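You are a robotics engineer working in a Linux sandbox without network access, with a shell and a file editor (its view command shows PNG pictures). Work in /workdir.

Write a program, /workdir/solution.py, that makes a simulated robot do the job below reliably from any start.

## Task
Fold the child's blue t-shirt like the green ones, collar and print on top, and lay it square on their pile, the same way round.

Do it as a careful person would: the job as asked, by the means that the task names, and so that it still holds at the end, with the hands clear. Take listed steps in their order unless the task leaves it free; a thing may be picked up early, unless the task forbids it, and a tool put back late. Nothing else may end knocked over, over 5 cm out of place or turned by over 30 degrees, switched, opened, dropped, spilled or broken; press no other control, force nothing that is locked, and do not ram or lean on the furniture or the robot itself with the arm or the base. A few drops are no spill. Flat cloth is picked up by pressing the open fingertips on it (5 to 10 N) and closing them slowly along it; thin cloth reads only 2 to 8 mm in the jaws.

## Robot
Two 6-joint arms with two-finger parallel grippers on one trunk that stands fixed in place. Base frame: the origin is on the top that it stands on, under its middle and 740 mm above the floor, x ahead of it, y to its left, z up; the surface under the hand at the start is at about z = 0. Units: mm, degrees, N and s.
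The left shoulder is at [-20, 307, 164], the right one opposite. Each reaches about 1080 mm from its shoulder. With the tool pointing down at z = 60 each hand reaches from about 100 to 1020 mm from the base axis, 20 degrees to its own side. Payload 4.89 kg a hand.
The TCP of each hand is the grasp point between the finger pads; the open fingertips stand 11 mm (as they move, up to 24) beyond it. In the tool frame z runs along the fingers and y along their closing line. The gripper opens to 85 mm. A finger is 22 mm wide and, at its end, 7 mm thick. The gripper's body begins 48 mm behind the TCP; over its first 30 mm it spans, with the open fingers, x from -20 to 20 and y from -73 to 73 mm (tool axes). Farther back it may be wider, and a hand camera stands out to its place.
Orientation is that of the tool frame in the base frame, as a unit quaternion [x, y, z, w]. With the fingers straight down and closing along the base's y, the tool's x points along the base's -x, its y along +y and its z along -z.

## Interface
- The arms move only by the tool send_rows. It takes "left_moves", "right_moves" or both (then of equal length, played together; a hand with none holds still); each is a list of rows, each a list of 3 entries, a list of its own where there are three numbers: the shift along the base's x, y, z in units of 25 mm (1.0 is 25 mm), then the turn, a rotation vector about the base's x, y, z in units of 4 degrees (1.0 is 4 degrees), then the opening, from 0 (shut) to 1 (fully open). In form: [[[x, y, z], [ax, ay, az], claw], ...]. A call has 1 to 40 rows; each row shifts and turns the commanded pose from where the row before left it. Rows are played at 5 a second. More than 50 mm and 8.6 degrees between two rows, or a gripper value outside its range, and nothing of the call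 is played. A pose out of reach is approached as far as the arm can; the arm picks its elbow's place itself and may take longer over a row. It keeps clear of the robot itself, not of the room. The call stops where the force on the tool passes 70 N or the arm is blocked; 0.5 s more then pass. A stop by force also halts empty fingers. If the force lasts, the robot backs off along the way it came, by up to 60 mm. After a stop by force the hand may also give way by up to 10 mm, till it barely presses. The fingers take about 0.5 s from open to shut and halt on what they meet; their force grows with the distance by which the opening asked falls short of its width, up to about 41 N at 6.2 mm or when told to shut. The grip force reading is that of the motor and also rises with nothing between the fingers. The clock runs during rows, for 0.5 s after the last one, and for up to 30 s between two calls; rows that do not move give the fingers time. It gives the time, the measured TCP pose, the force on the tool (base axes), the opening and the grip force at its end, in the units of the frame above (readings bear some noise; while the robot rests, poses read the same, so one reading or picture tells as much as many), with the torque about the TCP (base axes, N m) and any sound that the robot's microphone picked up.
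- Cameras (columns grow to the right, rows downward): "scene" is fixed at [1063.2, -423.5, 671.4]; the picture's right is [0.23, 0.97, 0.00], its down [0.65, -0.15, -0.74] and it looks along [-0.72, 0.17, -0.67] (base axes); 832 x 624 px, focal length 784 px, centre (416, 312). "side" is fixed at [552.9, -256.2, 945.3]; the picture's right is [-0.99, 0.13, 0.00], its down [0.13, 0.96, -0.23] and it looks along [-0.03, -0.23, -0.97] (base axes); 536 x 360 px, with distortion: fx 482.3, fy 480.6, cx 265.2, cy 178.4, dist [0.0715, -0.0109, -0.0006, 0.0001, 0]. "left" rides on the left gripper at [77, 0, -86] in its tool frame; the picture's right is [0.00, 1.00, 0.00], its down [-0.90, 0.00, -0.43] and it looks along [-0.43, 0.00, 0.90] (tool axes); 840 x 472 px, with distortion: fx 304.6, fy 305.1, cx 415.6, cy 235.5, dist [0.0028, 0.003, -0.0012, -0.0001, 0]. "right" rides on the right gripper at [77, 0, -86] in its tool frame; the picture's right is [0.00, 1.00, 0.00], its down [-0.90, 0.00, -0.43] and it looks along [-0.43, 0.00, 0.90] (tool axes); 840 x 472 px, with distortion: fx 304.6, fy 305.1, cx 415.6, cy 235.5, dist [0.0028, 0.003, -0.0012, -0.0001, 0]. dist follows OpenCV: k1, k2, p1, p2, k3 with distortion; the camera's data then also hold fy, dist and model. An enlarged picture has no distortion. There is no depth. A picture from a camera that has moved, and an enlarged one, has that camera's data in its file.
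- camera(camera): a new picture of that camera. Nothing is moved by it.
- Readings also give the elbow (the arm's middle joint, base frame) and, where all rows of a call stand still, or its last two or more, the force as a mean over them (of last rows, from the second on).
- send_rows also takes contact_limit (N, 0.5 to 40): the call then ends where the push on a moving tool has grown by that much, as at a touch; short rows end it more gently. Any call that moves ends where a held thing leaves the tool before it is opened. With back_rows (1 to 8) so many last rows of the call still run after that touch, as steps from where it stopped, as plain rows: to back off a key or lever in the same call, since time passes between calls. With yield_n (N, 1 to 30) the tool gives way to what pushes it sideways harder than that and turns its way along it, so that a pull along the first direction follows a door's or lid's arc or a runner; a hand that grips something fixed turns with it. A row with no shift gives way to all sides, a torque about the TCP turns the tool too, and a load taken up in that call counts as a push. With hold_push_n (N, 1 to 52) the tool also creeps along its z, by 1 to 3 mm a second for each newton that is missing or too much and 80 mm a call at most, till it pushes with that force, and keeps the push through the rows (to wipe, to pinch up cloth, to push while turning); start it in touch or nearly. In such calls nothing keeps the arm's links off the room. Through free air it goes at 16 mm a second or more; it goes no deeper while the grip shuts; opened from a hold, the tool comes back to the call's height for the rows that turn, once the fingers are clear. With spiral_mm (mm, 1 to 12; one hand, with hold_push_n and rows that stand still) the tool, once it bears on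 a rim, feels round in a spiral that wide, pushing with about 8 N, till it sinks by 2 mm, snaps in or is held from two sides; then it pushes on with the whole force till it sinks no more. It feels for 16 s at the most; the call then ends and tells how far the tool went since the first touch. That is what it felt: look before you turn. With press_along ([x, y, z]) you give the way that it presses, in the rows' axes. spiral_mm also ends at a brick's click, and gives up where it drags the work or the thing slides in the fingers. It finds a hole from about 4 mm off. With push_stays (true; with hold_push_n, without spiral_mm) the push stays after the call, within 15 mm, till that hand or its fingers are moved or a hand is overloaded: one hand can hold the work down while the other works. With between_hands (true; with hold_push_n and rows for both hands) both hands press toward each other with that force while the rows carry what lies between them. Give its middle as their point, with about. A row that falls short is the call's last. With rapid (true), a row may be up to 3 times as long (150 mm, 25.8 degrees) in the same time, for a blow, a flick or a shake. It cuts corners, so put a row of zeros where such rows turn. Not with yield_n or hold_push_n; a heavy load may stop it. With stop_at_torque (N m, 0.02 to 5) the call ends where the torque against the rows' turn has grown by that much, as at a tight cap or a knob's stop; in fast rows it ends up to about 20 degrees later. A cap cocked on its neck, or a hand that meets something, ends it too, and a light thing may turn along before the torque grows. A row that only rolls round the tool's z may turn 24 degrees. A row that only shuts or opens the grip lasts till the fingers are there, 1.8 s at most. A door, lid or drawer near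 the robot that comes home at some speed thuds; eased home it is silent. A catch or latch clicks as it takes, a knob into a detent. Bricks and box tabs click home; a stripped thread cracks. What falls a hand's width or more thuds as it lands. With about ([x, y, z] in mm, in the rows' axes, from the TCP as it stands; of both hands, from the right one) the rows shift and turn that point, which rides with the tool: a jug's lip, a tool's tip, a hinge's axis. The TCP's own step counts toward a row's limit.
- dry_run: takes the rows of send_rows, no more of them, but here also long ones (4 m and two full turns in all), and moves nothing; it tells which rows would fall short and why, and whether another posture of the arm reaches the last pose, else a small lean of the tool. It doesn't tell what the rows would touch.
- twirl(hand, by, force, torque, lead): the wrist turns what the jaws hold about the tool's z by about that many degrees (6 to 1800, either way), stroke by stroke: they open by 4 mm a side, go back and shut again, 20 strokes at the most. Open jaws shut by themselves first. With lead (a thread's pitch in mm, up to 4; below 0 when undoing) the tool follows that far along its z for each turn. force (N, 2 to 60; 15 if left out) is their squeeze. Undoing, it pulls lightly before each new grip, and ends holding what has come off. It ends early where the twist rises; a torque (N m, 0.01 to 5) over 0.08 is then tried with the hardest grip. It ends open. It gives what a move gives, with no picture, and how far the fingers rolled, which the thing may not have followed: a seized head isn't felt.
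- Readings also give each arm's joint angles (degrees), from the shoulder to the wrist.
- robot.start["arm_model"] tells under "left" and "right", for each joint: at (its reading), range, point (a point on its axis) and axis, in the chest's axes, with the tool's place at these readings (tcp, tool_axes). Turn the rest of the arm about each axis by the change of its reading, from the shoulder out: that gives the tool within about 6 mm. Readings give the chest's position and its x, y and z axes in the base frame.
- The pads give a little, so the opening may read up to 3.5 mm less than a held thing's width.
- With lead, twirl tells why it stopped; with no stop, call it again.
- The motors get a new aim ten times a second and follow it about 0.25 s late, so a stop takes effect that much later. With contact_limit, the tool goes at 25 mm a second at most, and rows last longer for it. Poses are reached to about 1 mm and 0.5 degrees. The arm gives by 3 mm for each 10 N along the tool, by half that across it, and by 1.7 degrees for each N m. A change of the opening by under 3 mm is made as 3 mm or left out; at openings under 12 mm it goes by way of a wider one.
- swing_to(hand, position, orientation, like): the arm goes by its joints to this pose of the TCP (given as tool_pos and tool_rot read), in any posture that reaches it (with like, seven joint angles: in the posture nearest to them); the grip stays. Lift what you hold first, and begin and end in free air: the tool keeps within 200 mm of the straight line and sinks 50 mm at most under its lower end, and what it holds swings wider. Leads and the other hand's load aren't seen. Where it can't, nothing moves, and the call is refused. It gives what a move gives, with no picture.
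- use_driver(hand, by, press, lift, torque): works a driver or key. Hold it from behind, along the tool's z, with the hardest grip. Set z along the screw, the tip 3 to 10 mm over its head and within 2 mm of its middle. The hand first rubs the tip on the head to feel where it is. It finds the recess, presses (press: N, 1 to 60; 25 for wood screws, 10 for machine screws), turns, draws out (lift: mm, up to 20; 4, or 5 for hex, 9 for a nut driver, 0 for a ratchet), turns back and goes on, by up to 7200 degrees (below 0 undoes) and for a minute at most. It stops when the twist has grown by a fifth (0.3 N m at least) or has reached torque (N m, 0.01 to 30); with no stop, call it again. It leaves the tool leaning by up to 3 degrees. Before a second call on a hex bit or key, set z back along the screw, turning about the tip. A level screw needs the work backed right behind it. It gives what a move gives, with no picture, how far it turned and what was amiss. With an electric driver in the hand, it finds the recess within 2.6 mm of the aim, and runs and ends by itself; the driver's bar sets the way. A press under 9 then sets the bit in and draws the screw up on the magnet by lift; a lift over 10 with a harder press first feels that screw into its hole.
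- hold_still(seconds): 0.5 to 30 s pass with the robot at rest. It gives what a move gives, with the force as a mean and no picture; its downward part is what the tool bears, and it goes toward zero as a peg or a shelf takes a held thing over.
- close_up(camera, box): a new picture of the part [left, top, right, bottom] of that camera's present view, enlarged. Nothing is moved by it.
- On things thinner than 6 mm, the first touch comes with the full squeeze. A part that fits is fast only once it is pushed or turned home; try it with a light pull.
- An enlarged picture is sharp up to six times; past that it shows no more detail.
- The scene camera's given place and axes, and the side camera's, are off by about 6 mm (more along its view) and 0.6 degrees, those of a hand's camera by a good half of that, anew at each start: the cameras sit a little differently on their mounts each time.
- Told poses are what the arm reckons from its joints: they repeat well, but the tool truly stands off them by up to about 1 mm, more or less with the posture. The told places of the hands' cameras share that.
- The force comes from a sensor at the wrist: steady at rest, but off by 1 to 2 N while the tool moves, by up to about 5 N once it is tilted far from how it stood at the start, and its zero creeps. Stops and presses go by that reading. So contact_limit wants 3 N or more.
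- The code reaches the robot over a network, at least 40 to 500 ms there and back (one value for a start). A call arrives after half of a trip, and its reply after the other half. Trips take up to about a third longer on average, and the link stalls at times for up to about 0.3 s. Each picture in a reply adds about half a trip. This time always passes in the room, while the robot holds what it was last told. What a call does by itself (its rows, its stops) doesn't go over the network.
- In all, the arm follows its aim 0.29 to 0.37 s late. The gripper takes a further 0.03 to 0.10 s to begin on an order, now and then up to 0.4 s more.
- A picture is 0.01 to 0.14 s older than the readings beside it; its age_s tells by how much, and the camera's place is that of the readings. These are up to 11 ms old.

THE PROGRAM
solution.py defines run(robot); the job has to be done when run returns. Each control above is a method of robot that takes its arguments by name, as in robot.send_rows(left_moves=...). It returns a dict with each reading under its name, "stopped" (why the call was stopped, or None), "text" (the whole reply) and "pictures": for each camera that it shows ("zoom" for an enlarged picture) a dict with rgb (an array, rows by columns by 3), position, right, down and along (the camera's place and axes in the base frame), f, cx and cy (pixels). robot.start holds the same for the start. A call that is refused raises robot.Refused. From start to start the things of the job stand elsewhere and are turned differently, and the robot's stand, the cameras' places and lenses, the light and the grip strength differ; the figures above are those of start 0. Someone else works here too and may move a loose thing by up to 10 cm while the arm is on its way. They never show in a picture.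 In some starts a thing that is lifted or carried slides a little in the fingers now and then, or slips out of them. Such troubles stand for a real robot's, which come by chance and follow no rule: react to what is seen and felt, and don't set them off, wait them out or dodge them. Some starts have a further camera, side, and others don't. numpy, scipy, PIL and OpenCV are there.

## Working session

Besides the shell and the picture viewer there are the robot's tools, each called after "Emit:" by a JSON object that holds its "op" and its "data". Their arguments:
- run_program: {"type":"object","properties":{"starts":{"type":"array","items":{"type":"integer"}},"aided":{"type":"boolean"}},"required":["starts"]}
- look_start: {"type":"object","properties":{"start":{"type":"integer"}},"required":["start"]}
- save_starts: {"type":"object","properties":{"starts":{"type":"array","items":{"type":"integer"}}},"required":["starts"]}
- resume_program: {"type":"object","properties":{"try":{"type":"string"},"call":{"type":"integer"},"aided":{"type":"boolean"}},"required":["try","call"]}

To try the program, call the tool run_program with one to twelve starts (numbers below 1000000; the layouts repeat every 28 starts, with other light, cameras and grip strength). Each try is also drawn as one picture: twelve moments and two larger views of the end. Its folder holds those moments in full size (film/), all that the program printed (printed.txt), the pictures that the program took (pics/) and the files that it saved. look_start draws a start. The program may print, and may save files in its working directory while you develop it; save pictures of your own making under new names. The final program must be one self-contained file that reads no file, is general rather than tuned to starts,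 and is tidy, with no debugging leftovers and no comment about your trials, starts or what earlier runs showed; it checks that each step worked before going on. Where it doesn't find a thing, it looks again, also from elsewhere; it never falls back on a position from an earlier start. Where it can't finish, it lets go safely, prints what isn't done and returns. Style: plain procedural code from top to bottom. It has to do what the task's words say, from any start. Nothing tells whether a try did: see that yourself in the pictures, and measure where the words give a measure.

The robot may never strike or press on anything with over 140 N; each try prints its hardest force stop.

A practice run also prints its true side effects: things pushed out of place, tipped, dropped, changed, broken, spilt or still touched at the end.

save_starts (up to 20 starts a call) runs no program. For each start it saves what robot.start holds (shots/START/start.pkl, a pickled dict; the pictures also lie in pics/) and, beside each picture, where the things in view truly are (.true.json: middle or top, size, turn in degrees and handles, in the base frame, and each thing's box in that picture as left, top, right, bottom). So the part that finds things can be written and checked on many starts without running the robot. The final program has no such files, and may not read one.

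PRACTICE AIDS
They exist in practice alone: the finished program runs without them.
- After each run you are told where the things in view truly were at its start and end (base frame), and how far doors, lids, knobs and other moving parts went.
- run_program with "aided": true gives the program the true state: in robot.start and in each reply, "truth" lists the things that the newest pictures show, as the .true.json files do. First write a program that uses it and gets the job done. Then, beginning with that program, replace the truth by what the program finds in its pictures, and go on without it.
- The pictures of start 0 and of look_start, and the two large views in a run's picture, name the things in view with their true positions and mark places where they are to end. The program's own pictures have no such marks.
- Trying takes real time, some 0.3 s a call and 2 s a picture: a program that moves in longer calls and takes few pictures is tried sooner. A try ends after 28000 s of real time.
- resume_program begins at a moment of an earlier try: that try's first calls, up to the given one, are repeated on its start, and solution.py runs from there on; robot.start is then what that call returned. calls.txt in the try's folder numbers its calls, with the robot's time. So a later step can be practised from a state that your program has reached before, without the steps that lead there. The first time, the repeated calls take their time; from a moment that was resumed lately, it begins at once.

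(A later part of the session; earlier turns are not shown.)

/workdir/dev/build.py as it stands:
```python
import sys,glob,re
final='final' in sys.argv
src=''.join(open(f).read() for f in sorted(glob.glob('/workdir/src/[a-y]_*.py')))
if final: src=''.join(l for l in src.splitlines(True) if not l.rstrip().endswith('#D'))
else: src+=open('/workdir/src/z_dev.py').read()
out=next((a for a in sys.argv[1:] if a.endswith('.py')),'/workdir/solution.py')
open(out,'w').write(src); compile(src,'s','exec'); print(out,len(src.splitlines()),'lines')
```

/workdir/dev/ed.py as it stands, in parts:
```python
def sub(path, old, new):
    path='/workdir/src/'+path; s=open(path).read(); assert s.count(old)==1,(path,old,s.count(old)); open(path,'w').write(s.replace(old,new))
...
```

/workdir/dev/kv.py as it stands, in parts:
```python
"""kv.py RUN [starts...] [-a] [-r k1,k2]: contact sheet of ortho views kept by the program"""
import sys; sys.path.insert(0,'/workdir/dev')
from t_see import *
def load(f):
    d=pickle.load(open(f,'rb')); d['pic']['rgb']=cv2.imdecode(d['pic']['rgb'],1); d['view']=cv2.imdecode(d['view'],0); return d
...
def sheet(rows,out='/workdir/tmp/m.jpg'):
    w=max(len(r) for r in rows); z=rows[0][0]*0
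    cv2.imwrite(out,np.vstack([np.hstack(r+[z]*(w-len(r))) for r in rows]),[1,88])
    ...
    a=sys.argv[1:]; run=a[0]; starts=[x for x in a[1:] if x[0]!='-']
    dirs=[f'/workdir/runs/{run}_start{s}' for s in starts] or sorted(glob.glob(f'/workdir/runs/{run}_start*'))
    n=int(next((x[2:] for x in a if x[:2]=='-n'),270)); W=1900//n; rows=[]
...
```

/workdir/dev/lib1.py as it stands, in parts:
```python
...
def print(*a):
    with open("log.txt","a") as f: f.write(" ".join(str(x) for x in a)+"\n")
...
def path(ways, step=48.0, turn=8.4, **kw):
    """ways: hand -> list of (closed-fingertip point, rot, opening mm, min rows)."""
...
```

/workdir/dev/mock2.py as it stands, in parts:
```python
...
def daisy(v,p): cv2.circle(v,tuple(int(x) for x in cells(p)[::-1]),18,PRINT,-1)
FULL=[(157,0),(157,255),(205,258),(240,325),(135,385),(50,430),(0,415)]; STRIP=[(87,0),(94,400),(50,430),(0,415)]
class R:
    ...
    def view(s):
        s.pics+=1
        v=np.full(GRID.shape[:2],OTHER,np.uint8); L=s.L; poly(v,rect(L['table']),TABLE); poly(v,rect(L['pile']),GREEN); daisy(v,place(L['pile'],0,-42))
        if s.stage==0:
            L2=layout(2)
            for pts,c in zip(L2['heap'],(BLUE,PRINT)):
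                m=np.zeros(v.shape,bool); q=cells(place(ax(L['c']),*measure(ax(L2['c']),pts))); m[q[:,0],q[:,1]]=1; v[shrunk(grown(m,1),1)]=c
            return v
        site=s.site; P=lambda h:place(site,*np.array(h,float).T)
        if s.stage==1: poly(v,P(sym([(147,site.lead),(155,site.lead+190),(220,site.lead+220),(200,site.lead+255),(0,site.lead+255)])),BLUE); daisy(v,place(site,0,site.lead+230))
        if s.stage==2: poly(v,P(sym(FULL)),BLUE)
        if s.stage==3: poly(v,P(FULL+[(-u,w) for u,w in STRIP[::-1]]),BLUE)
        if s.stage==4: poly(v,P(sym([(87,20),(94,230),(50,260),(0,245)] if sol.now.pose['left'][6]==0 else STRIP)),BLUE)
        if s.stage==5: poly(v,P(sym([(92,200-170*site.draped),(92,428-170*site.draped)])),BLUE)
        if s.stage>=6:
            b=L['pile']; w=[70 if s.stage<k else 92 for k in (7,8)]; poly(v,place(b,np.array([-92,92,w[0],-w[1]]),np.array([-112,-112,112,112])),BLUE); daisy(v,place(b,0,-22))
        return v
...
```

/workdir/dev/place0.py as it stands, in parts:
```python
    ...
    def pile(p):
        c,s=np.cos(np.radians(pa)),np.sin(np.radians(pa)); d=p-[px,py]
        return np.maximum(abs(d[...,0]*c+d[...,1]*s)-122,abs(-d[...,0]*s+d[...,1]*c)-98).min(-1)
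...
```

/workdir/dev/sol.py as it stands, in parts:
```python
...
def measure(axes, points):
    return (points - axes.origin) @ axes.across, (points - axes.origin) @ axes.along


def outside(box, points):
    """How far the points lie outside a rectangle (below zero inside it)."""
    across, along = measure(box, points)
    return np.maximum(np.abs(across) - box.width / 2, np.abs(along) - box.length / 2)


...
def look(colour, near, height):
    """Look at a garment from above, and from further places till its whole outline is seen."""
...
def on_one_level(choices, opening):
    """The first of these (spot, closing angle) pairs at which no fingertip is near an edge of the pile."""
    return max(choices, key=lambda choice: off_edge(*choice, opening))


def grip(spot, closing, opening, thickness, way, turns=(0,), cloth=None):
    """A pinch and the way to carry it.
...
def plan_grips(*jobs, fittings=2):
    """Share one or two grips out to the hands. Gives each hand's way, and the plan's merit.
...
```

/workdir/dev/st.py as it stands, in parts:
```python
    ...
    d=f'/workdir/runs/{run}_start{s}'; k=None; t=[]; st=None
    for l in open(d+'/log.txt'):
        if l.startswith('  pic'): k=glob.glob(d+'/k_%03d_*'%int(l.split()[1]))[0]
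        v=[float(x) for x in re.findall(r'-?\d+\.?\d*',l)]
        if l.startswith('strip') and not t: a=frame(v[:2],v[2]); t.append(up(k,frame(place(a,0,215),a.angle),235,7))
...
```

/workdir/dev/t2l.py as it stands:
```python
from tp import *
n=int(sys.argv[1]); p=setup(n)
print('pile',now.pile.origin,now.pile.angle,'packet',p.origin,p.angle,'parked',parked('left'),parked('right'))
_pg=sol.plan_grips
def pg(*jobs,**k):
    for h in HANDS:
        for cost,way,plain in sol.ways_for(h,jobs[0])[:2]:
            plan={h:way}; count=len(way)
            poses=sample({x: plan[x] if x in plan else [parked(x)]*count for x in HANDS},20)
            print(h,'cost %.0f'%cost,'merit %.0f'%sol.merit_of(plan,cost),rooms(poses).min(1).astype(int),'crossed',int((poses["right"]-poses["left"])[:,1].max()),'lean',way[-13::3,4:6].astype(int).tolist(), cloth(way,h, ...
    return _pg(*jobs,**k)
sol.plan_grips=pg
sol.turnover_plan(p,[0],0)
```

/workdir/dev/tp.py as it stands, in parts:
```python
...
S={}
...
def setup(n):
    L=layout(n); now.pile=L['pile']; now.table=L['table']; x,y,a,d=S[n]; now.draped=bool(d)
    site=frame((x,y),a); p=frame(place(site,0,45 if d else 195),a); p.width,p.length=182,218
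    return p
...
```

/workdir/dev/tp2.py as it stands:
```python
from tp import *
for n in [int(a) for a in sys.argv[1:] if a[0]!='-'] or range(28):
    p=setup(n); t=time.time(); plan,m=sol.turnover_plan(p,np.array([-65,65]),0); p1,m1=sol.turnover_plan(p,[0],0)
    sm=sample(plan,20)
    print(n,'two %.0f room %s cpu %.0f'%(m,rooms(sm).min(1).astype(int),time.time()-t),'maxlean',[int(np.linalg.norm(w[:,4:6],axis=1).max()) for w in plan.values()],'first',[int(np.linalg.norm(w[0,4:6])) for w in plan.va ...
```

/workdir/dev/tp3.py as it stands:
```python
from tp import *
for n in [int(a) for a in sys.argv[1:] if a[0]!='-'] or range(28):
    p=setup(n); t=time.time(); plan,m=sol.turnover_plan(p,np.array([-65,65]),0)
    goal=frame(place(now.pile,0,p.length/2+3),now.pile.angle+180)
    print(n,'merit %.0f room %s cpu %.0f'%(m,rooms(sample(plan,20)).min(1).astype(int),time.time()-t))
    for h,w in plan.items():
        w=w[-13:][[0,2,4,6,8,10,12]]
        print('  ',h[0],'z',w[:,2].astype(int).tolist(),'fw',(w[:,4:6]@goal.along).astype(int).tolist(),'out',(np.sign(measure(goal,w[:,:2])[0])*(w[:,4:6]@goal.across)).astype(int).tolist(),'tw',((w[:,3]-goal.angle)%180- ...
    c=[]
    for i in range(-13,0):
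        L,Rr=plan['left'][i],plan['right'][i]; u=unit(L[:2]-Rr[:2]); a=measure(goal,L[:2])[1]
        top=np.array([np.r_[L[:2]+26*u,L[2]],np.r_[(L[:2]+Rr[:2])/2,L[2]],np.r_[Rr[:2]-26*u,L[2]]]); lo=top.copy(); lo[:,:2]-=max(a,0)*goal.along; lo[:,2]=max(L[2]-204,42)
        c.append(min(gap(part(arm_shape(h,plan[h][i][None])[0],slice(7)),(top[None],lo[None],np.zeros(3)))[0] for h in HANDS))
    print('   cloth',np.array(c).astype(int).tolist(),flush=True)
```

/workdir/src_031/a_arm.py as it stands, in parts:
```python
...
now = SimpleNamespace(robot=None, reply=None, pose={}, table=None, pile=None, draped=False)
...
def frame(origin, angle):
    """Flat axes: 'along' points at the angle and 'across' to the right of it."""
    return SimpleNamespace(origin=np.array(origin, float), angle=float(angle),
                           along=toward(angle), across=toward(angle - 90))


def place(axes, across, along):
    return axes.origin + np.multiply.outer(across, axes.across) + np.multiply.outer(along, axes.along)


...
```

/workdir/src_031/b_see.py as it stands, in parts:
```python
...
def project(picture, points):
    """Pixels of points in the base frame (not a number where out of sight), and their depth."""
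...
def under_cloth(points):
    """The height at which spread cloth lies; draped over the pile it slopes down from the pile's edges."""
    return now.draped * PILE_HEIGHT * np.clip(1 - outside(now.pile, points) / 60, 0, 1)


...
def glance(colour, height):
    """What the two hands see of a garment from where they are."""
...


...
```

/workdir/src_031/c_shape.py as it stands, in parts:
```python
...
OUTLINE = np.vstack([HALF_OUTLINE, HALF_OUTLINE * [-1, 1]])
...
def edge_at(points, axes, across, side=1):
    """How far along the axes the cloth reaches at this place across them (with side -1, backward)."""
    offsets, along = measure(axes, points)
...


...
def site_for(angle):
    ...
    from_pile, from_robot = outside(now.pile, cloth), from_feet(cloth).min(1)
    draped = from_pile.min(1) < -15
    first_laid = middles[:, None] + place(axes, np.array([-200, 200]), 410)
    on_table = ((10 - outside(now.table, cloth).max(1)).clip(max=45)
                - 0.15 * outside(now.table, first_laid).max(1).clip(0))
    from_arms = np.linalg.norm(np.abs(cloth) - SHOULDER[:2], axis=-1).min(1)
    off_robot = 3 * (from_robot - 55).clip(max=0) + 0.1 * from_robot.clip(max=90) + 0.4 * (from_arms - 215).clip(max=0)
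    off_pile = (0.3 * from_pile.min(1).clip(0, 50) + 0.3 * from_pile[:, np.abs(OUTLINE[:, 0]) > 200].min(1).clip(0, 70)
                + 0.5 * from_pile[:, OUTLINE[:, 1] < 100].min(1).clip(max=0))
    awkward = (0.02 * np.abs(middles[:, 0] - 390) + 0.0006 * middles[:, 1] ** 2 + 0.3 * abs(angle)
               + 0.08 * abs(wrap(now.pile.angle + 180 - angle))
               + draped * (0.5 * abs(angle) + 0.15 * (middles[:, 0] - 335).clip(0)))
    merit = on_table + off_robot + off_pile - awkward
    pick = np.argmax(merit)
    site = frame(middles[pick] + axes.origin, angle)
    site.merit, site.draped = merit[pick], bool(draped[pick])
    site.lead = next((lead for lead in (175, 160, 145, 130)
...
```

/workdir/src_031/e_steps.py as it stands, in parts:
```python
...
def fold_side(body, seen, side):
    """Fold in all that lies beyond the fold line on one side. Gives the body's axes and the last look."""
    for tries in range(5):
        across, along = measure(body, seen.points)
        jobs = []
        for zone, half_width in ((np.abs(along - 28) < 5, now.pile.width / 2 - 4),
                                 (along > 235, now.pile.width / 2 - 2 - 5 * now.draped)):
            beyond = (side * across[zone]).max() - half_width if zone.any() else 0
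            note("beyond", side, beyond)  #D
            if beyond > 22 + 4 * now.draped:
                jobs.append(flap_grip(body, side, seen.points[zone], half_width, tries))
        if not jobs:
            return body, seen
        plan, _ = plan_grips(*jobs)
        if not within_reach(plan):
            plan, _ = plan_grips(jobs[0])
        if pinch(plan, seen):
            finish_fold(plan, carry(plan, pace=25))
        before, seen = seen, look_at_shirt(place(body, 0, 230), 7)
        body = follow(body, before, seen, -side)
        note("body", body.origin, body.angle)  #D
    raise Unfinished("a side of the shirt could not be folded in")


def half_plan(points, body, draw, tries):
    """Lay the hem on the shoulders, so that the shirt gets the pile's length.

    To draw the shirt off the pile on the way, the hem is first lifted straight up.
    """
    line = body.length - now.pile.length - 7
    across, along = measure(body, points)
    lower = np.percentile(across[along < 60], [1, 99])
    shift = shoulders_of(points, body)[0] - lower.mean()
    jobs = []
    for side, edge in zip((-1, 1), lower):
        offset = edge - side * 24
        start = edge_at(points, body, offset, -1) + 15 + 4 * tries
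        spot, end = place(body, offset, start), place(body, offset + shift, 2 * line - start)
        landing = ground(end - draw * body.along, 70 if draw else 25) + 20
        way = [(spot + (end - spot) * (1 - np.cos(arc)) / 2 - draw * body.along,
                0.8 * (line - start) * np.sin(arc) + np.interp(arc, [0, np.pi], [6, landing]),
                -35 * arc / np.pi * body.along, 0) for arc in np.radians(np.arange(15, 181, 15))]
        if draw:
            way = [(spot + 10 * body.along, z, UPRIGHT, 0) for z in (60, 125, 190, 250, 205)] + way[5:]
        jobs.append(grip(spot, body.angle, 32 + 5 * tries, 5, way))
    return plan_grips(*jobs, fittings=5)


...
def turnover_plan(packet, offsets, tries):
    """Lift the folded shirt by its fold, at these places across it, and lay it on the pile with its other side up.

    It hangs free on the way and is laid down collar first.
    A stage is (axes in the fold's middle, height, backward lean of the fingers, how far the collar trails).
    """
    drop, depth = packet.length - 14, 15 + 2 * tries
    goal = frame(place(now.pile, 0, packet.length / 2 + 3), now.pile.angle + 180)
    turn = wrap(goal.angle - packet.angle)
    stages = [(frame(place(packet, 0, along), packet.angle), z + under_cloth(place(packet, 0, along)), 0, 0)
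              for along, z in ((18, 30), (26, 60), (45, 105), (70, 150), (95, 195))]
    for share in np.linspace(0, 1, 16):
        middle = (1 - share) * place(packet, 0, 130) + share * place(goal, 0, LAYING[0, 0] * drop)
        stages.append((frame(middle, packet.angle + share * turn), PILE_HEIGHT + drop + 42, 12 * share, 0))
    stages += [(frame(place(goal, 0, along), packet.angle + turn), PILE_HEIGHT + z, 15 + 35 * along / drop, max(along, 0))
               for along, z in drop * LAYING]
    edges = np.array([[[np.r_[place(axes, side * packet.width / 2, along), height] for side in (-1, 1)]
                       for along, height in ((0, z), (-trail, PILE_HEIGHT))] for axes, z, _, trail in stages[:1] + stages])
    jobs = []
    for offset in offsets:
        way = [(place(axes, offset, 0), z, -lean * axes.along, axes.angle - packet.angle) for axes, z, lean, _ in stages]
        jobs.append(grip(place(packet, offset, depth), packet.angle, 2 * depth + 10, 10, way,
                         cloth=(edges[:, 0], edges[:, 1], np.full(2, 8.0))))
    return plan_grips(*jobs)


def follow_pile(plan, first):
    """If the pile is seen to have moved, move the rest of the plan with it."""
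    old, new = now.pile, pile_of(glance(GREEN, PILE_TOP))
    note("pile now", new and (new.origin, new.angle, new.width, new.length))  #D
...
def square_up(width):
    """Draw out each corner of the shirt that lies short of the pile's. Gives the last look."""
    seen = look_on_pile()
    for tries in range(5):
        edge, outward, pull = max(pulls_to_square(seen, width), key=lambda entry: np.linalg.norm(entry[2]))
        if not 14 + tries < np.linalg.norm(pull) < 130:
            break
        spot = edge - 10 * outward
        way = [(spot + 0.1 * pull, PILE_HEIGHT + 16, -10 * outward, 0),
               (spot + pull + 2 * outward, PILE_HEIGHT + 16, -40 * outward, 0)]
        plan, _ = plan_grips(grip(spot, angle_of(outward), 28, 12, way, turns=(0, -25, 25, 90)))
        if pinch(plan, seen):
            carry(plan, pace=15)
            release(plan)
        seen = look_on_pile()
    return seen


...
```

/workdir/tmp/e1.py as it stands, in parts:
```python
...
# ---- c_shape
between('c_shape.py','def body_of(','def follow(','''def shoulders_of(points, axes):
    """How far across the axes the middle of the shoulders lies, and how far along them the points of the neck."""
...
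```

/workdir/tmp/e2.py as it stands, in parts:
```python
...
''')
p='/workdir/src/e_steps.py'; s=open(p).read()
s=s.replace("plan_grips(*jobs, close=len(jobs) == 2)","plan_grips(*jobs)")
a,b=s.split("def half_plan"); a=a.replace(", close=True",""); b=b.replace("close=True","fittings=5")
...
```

View /workdir/runs/031_start1096/film/10_267s.png

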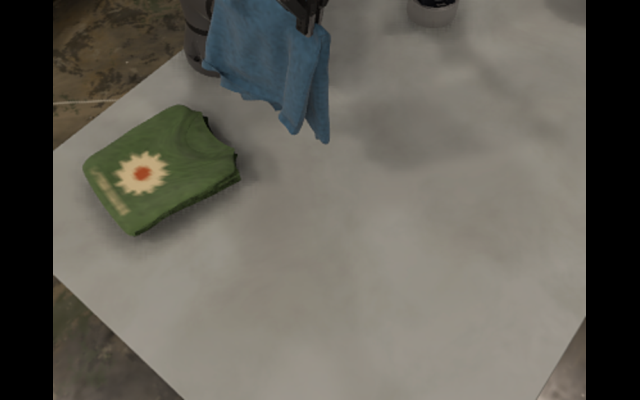

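```bash
cd /workdir; export OMP_NUM_THREADS=1; cat > dev/gl.py <<'E'
import sys; sys.path.insert(0,'/workdir/dev')
from kv import *
run=sys.argv[1]; t=[]
for s in sys.argv[2:]:
    for f in sorted(glob.glob(f'/workdir/runs/{run}_start{s}/k_*glance.pkl'))[-2:]:
        im=cv2.resize(load(f)['pic']['rgb'][...,::-1],(472,265)); cv2.putText(im,s+' '+f.split('k_')[1][:3],(5,18),0,.6,(0,0,255),2); t.append(im)
sheet([t[i:i+4] for i in range(0,len(t),4)])
E
python dev/gl.py 031 1096 1102 1107 1110 1100 1108 1105 1109
```

```text
(no output)
```

View /workdir/tmp/m.jpg

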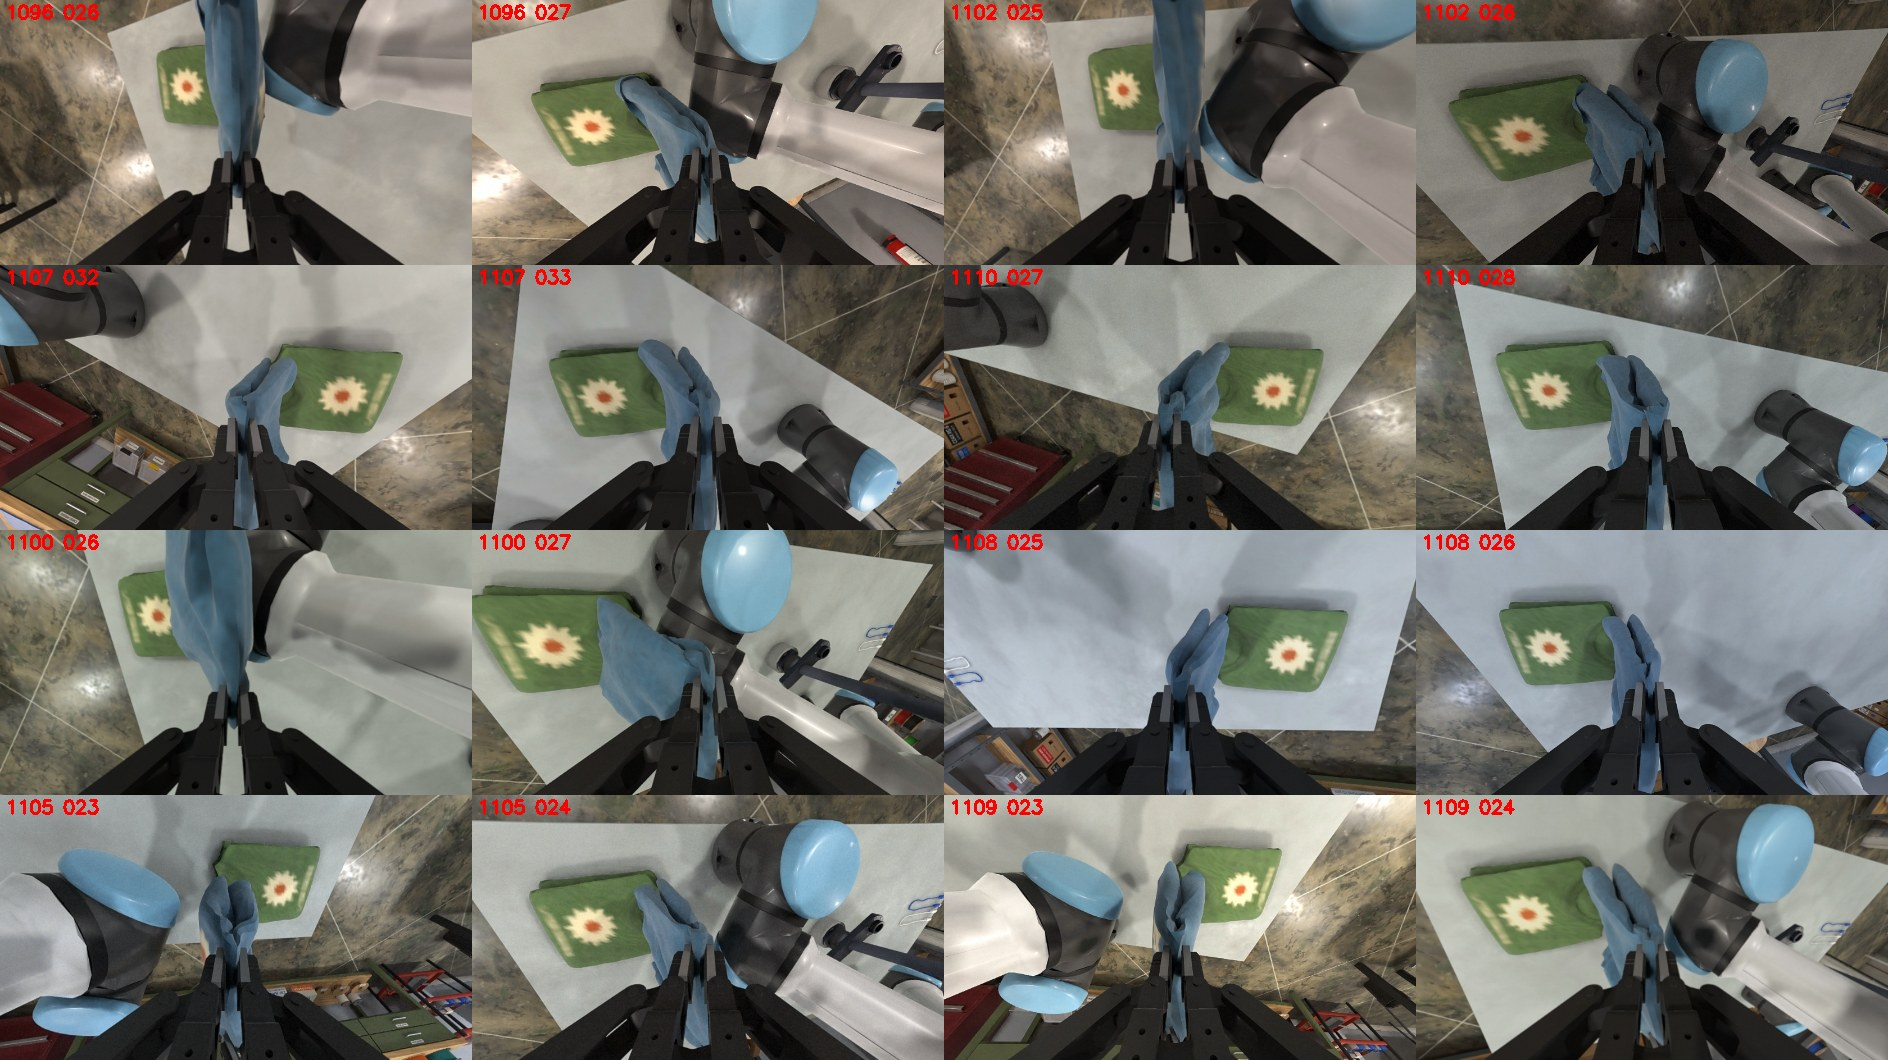

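```bash
cd /workdir; export OMP_NUM_THREADS=1 OPENBLAS_NUM_THREADS=1; cat > dev/sf.py <<'E'
"""sf.py RUN [starts]: spread, first side, second side with the program's axes"""
import sys; sys.path.insert(0,'/workdir/dev')
from kv import *
import re
run=sys.argv[1]; n=315; T=[]; half=260
starts=[x for x in sys.argv[2:] if x[0]!='-'] or [d.split('start')[-1] for d in sorted(glob.glob(f'/workdir/runs/{run}_start*'))]
def up(f,a,z=7):
    ax=frame(place(a,0,215),a.angle)
    k=load(f); p=k['pic']; u=np.linspace(-half,half,n); G=place(ax,*np.meshgrid(u,-u)); now.pile=k['pile']; now.draped=k['draped']
    q=np.nan_to_num(project(p,np.dstack([G,z+under_cloth(G)]))[0],nan=-9).astype(np.float32)
    im=cv2.remap(p['rgb'][...,::-1].copy(),q[...,0],q[...,1],cv2.INTER_CUBIC)
    im=np.clip(im*(190/np.percentile(im,85)),0,255).astype(np.uint8)
    for x in(-90,0,90): c=int(round((n-1)/2*(1+x/half))); im[::3,c]=(0,255,255)
    return im
for s in starts:
    d=f'/workdir/runs/{run}_start{s}'; k=None; t=[]
    for l in open(d+'/log.txt'):
        if l.startswith('  pic'): k=glob.glob(d+'/k_%03d_*'%int(l.split()[1]))[0]
        v=[float(x) for x in re.findall(r'-?\d+\.?\d*',l)]
        if l.startswith('spread'): t=[up(k,frame(v[:2],v[2]))]
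        if l.startswith('body'): t.append(up(k,frame(v[:2],v[2])))
    if not t: continue
    cv2.putText(t[0],s,(5,18),0,.6,(0,0,255),2)
    T.append((t[:2]+t[2:][-1:]+[t[0]*0]*3)[:3])
sheet([sum(T[i:i+2],[]) for i in range(0,len(T),2)])
E
python dev/sf.py 031 1107 1110 1097 1101 1112 1096 1102 1108
```

```text
(no output)
```

View /workdir/tmp/m.jpg

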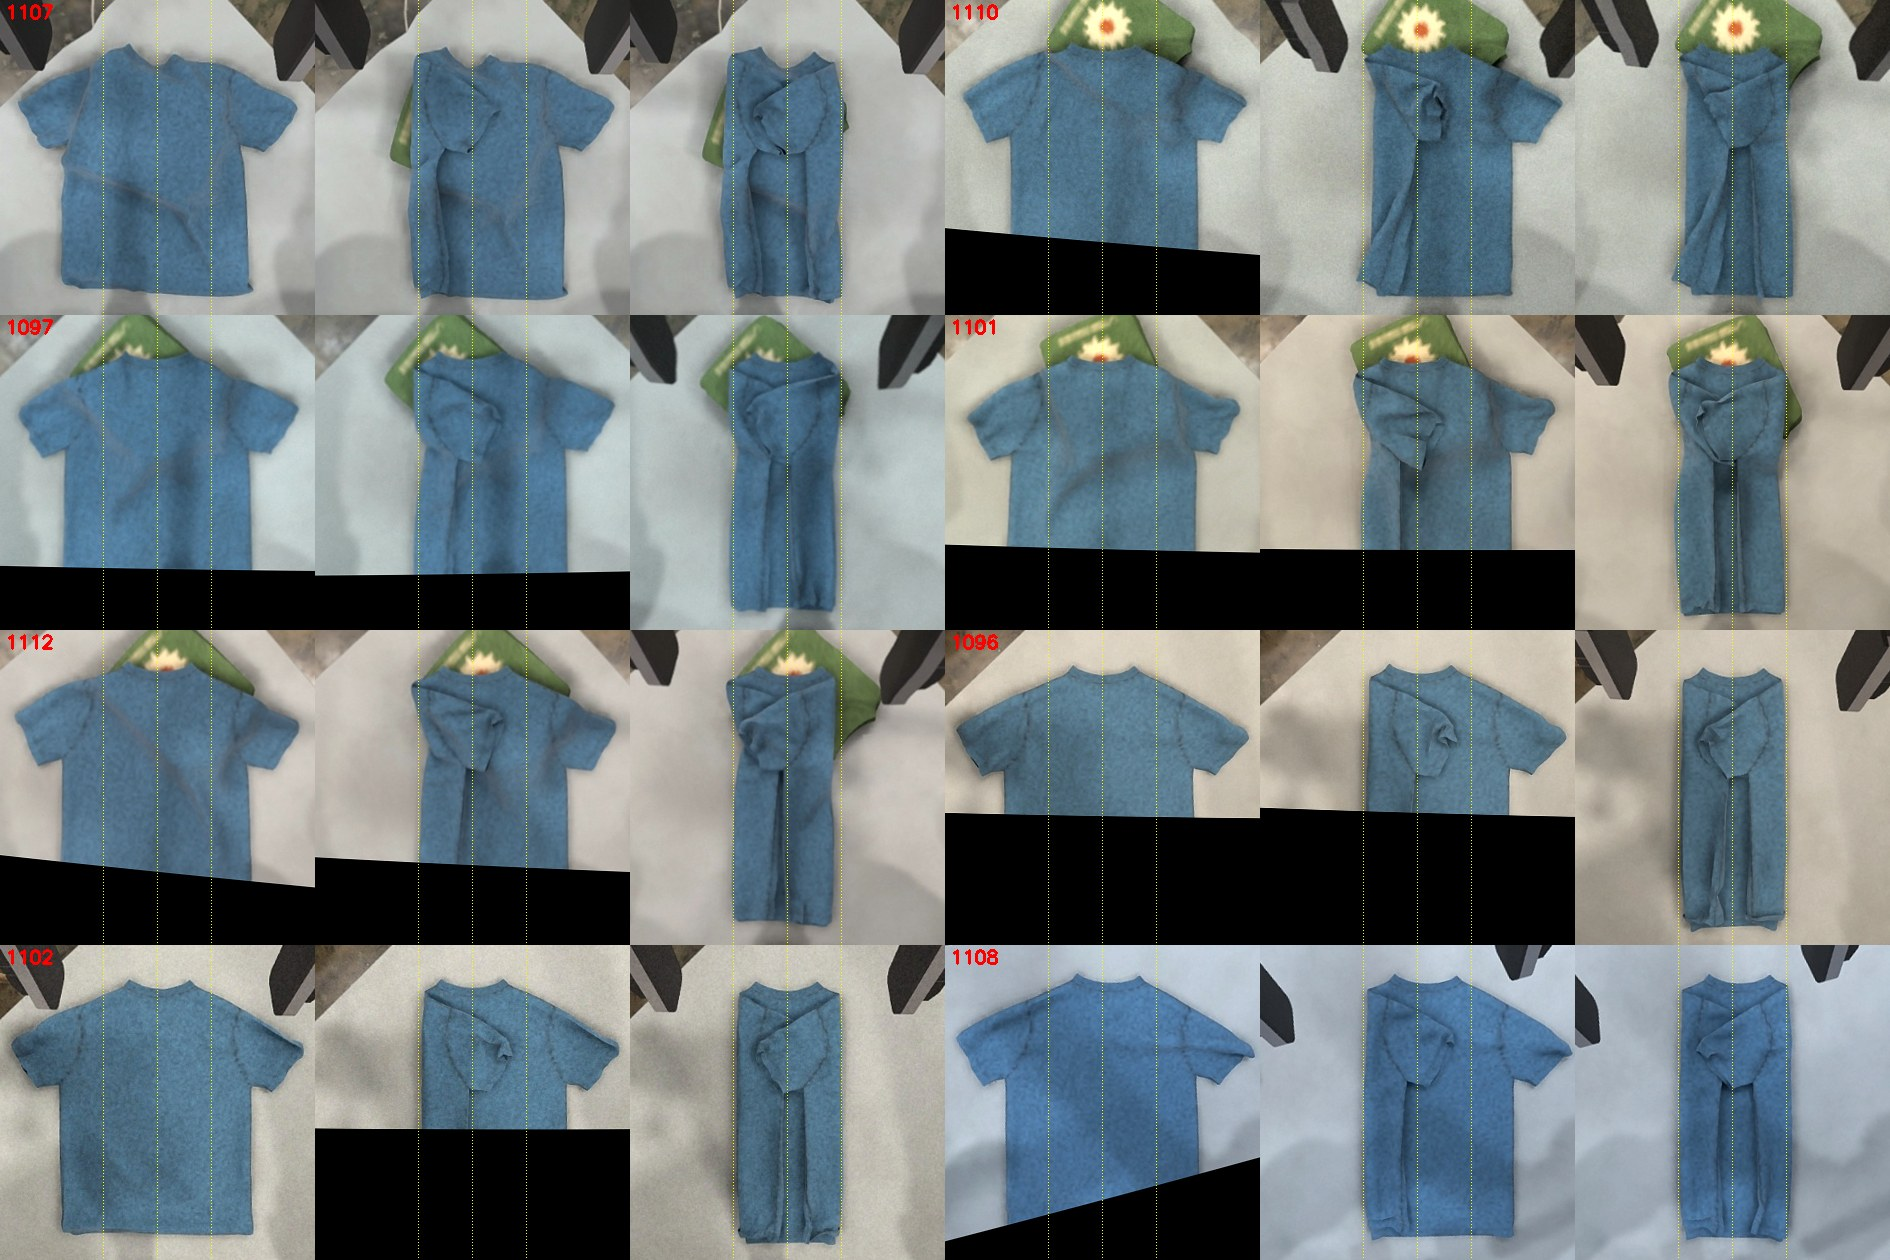

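```bash
cd /workdir; export OMP_NUM_THREADS=1 OPENBLAS_NUM_THREADS=1; python - <<'E'
import sys; sys.path.insert(0,'dev')
from ed import *
sub('e_steps.py','''(np.abs(along - 28) < 5, now.pile.width / 2 - 4),
                                 (along > 235, now.pile.width / 2 - 2 - 5 * now.draped)''','''(np.abs(along - 28) < 5, now.pile.width / 2 - 15),
                                 (along > 235, now.pile.width / 2 + 3 - 9 * now.draped)''')
sub('e_steps.py','''    """Fold in all that lies beyond the fold line on one side. Gives the body's axes and the last look."""''','''    """Fold in all that lies beyond the fold line on one side. Gives the body's axes and the last look.

    The line runs inward toward the hem, so that the hem will lie hidden under the shoulders.
    """''')
sub('e_steps.py','''        offset = edge - side * 24
        start = edge_at(points, body, offset, -1) + 15 + 4 * tries
        spot, end = place(body, offset, start), place(body, offset + shift, 2 * line - start)
''','''        offset, opening = edge - side * 20, 32 + 5 * tries
        start = edge_at(points, body, offset, -1) + 15 + 4 * tries
        spot, closing = on_one_level([(place(body, offset, start + deeper), body.angle + turn)
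                                      for deeper, turn in ((0, 0), (0, 90), (10, 90), (20, 90))], opening)
        start = measure(body, spot)[1]
        end = place(body, offset + shift, 2 * line - start)
''')
sub('e_steps.py','grip(spot, body.angle, 32 + 5 * tries, 5, way)','grip(spot, closing, opening, 5, way)')
sub('e_steps.py','''np.full(2, 8.0))))
    return plan_grips(*jobs)
''','''np.full(2, 8.0))))
    plan, merit = plan_grips(*jobs)
    ahead = np.sin(np.radians([way[:, 4:6] @ goal.along for way in plan.values()]))
    for way, more in zip(plan.values(), ahead - ahead.min(0)):
        way[:, :2] -= np.outer(np.linspace(0, 12, len(way)) * more, goal.along)
    return plan, merit
''')
sub('e_steps.py','''    It hangs free on the way and is laid down collar first.
''','''    It hangs free on the way and is laid down collar first. Fingers that lean onward take up cloth, so they stop short.
''')
sub('e_steps.py','packet.length / 2 + 3), now.pile.angle + 180)','packet.length / 2 + 5), now.pile.angle + 180)')
sub('e_steps.py','if not 14 + tries <','if not 17 + tries <')
sub('c_shape.py','0.5 * from_pile[:, OUTLINE[:, 1] < 100].min(1).clip(max=0))','0.7 * (from_pile[:, OUTLINE[:, 1] < 100].min(1) - 45).clip(max=0))')
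E
python dev/build.py /workdir/dev/sol.py; cd dev; cat > ts.py <<'E'
from tp import *
for n in range(28):
    p=setup(n); sites=sorted(map(site_for,(-75,-60,-15,0,15,60,75)),key=lambda s:-s.merit)[:2]
    print(n,S[n],[(s.origin.astype(int).tolist(),int(s.angle),int(s.merit),int(s.draped),int(outside(now.pile,place(s,*OUTLINE[OUTLINE[:,1]<100].T)).min()),int(outside(now.table,place(s,*OUTLINE.T)).max())) for s in sites])
E
python ts.py
```

```text
/workdir/dev/sol.py 1301 lines
0 [284.0, 212.0, -75.0, 0.0] [([140, -15], 0, 87, 0, 291, -36), ([148, 20], -15, 83, 0, 303, -35)]
1 [140.0, -15.0, 0.0, 0.0] [([140, -15], 0, 83, 0, 239, -36), ([148, 20], -15, 79, 0, 289, -35)]
2 [217.0, -139.0, 60.0, 0.0] [([207, 258], -60, 29, 0, 191, -33), ([257, -128], 60, 12, 0, 34, -2)]
3 [140.0, -15.0, 0.0, 0.0] [([140, -15], 0, 86, 0, 211, -36), ([163, -70], 15, 81, 0, 143, -56)]
4 [284.0, 212.0, -75.0, 0.0] [([140, -15], 0, 85, 0, 285, -36), ([148, 20], -15, 80, 0, 336, -35)]
5 [100.0, 35.0, 0.0, 1.0] [([100, 30], 0, 66, 1, 102, -39), ([108, -25], 15, 55, 1, 116, -48)]
6 [100.0, -20.0, 0.0, 1.0] [([100, -20], 0, 58, 1, 75, -32), ([103, 15], -15, 44, 1, 64, -34)]
7 [284.0, 212.0, -75.0, 0.0] [([140, -15], 0, 87, 0, 280, -36), ([148, 20], -15, 83, 0, 294, -35)]
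8 [140.0, -15.0, 0.0, 0.0] [([140, -15], 0, 85, 0, 227, -36), ([148, 20], -15, 81, 0, 260, -35)]
9 [100.0, -25.0, 0.0, 1.0] [([100, -15], 0, 68, 1, 131, -37), ([113, 35], -15, 54, 1, 102, -60)]
10 [140.0, -15.0, 0.0, 0.0] [([140, -15], 0, 86, 0, 269, -36), ([148, 20], -15, 82, 0, 295, -35)]
11 [140.0, -15.0, 0.0, 0.0] [([140, -15], 0, 87, 0, 187, -36), ([148, 20], -15, 83, 0, 234, -35)]
12 [100.0, 0.0, 0.0, 1.0] [([100, 0], 0, 68, 1, 68, -42), ([108, -20], 15, 53, 1, 84, -51)]
13 [140.0, -15.0, 0.0, 0.0] [([140, -15], 0, 86, 0, 296, -36), ([148, 20], -15, 82, 0, 322, -35)]
14 [274.0, 212.0, -75.0, 0.0] [([135, -20], 0, 86, 0, 408, -37), ([143, 15], -15, 81, 0, 433, -36)]
15 [95.0, -50.0, 0.0, 1.0] [([95, -50], 0, 23, 1, 64, -9), ([202, -233], 60, 18, 1, 60, -36)]
16 [155.0, -150.0, 0.0, 0.0] [([123, -54], -15, 68, 0, 208, -149), ([262, -268], 60, 67, 0, 382, -130)]
17 [284.0, 212.0, -75.0, 0.0] [([140, -15], 0, 87, 0, 259, -36), ([148, 20], -15, 82, 0, 283, -35)]
18 [100.0, 0.0, 0.0, 1.0] [([100, 0], 0, 65, 1, 152, -42), ([113, -35], 15, 47, 1, 132, -37)]
19 [140.0, -15.0, 0.0, 0.0] [([140, -15], 0, 86, 0, 235, -36), ([148, 20], -15, 82, 0, 262, -35)]
20 [100.0, 0.0, 0.0, 1.0] [([100, 0], 0, 66, 1, 122, -48), ([118, 50], -15, 51, 1, 128, -47)]
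21 [100.0, -25.0, 0.0, 1.0] [([100, -25], 0, 51, 1, 67, -29), ([118, -50], 15, 44, 1, 65, -29)]
22 [100.0, 0.0, 0.0, 1.0] [([100, 0], 0, 66, 1, 160, -48), ([108, 25], -15, 52, 1, 163, -57)]
23 [95.0, -50.0, 0.0, 1.0] [([95, -50], 0, 33, 1, 118, -9), ([98, -24], -15, 19, 1, 122, -18)]
24 [140.0, -15.0, 0.0, 0.0] [([140, -15], 0, 87, 0, 163, -36), ([148, 20], -15, 83, 0, 208, -35)]
25 [100.0, -55.0, 0.0, 1.0] [([95, -50], 0, 27, 1, 102, -3), ([98, -29], -15, 6, 1, 99, -16)]
26 [140.0, -15.0, 0.0, 0.0] [([140, -15], 0, 86, 0, 195, -36), ([143, 25], -15, 82, 0, 226, -35)]
27 [100.0, -15.0, 0.0, 1.0] [([100, -15], 0, 64, 1, 108, -37), ([133, 50], -15, 51, 1, 67, -36)]
```

```bash
cd /workdir/dev; export OMP_NUM_THREADS=1 OPENBLAS_NUM_THREADS=1; sed -i 's/STRIP=\[(87,0),(94,400),(50,430),(0,415)\]/STRIP=[(77,0),(90,400),(50,430),(0,415)]/; s/\[(92,200-170\*site.draped),(92,428-170\*site.draped)\]/[(85,200-170*site.draped),(90,428-170*site.draped)]/' mock2.py; (python mock2.py 2 0 1 3 4 5 6 > ../tmp/a1.txt & python mock2.py 7 11 14 15 19 23 25 > ../tmp/a2.txt; wait); cat ../tmp/a1.txt ../tmp/a2.txt
```

```text
2 st 6 site ((207 264) -60 0 175) T216 cpu23 pics26 op [22, 19, 14, 14, 15, 12, 99, 99] tr [25, 48, 64, 35, 31, 15, 13, 99] plans [15, 14, 13, 9, -5, 7] hands [2, 2, 2, 2] op1 [('l', 0, 10), ('r', 0, 10)]
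0 st 6 site ((284 212) -75 0 175) T143 cpu60 pics25 op [0, 16, 13, 18, 17, 64, 99, 99] tr [-6, 13, 46, 33, 17, 21, 99, 99] plans [11, 12, 14, 14, 14, 8, -35, 17] hands [2, 2, 2, 1] op1 [('r', 0, 10), ('l', 8, 10)]
1 st 6 site ((140 -15) 0.0 0 175) T156 cpu48 pics26 op [4, 20, 7, 24, 14, 16, 99, 99] tr [-9, 44, 38, 13, 14, 14, 34, 99] plans [0, 2, 0, 15, 15, 15, 14, -3] hands [2, 2, 2, 2] op1 [('l', 11, 10), ('r', 35, 10)]
3 st 6 site ((140 -15) 0.0 0 175) T153 cpu54 pics26 op [10, 20, 7, 24, 13, 17, 99, 99] tr [4, 44, 38, 13, 14, 14, 17, 99] plans [-25, 5, -39, 15, 15, 15, 14, 3] hands [2, 2, 2, 2] op1 [('l', 39, 10), ('r', 0, 10)]
4 st 6 site ((284 212) -75 0 175) T148 cpu48 pics26 op [0, 16, 13, 18, 17, 12, 99, 99] tr [21, 11, 46, 33, 17, 17, 36, 99] plans [-12, -1, 13, 14, 13, 14, 8, 2] hands [2, 2, 2, 2] op1 [('r', 0, 10), ('l', 0, 10)]
5 st 6 site ((100 35) 0.0 1 175) T142 cpu10 pics28 op [44, 14, 13, 12, 12, 13, 99, 99] tr [45, 77, 52, 17, 22, 14, 16, 99] plans [17, 14, 13, 12, 12, 13] hands [2, 2, 2, 2] op1 [('l', 0, 10), ('r', 0, 10)]
6 st 6 site ((100 -20) 0.0 1 175) T146 cpu10 pics28 op [20, 14, 8, 17, 12, 10, 99, 99] tr [45, 71, 54, 14, 12, 12, 10, 99] plans [15, 14, 14, 14, 12, 14] hands [2, 2, 2, 2] op1 [('l', 0, 10), ('r', 0, 10)]
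7 st 6 site ((284 212) -75 0 175) T144 cpu78 pics25 op [4, 16, 13, 18, 17, 83, 99, 99] tr [-1, 13, 46, 33, 17, 21, 99, 99] plans [6, -100, 14, 13, 14, 8, -7, 18] hands [2, 2, 2, 1] op1 [('l', 15, 10), ('r', 5, 10)]
11 st 6 site ((140 -15) 0.0 0 175) T153 cpu35 pics26 op [11, 20, 7, 24, 14, 14, 99, 99] tr [1, 44, 38, 13, 14, 14, 19, 99] plans [-4, -4, 0, 15, 15, 15, 14, -1] hands [2, 2, 2, 2] op1 [('l', 28, 10), ('r', 0, 10)]
14 st 6 site ((274 212) -75 0 175) T145 cpu72 pics25 op [5, 14, 20, 16, 16, 77, 99, 99] tr [-1, 12, 41, 32, 17, 21, 99, 99] plans [5, -145, 14, 14, 14, 8, -292, 17] hands [2, 2, 2, 1] op1 [('l', 21, 10), ('r', 2, 10)]
15 st 6 site ((95 -50) 0.0 1 130) T146 cpu20 pics28 op [1, 11, 27, 13, 14, 17, 99, 99] tr [73, 77, 42, 40, 28, 19, 21, 99] plans [15, 14, 14, 10, 5, 14] hands [2, 2, 2, 2] op1 [('l', 0, 10), ('r', 0, 10)]
19 st 6 site ((140 -15) 0.0 0 175) T152 cpu17 pics26 op [16, 20, 6, 24, 14, 14, 99, 99] tr [0, 44, 38, 13, 14, 14, 31, 99] plans [14, 15, 15, 15, 14, -2] hands [2, 2, 2, 2] op1 [('l', 0, 10), ('r', 0, 10)]
23 st 6 site ((95 -50) 0.0 1 175) T146 cpu18 pics28 op [13, 11, 25, 13, 14, 11, 99, 99] tr [48, 85, 42, 40, 28, 19, 11, 99] plans [14, 14, 14, 10, 5, 14] hands [2, 2, 2, 2] op1 [('l', 0, 10), ('r', 0, 10)]
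25 st 6 site ((95 -50) 0.0 1 175) T147 cpu17 pics28 op [14, 11, 26, 13, 14, 12, 99, 99] tr [28, 85, 42, 40, 28, 19, 16, 99] plans [14, 14, 14, 10, 5, 13] hands [2, 2, 2, 2] op1 [('l', 0, 10), ('r', 4, 10)]
```

```bash
cd /workdir/dev; export OMP_NUM_THREADS=1 OPENBLAS_NUM_THREADS=1; sed -i 's/^2 st 8 site ((217 -139) 60 0 175)/2 st 8 site ((207 264) -60 0 175)/' ../tmp/mk1.txt ../tmp/mk2.txt; sed -i 's/np.array(\[-65,65\])/np.array([-60,60])/' tp3.py tp2.py; python tp3.py 2; python t2l.py 2
```

```text
2 merit 0 room [15 64 13] cpu 10
   l z [288, 235, 219, 182, 135, 86, 60] fw [-9, -10, -16, -18, -16, -17, -25] out [-12, -16, -20, -28, -40, -39, -29] tw [-28, -30, -30, -30, -37, -36, -27]
   r z [288, 235, 219, 182, 135, 86, 60] fw [-17, -11, -8, -3, -1, -22, -38] out [-2, 0, 0, 7, 19, 28, 22] tw [3, 1, 0, 4, 7, 5, 2]
   cloth [53, 67, 84, 64, 47, 33, 29, 34, 37, 37, 39, 44, 50]
pile [ 126. -210.] 144.0 packet [304.5         95.12504626] -60.0 parked [401.64248372 468.01471983 300.           8.           0.
   0.          85.        ] [ -21.6146435  -882.85964392  420.         -100.            0.
    0.           85.        ]
left cost 0 merit -10 [ -3  14 174] crossed -619 lean [[-9, 7], [-12, 9], [-22, 16], [-33, 24], [-43, 27]] 52.0
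left cost 0 merit 15 [ 47  14 174] crossed -619 lean [[-9, 7], [-12, 9], [-22, 16], [-33, 24], [-43, 27]] 52.0
right cost 1 merit 14 [122 121  16] crossed -385 lean [[-9, 7], [-12, 9], [-10, -4], [-19, 0], [-40, 29]] 20.0
right cost 8 merit -149 [137 121 -46] crossed -385 lean [[-23, 15], [-20, 9], [-10, -4], [-19, 0], [-40, 29]] 17.0
```

```bash
cd /workdir; python dev/build.py; cp -r src src_032
```

```text
/workdir/solution.py 1301 lines
```

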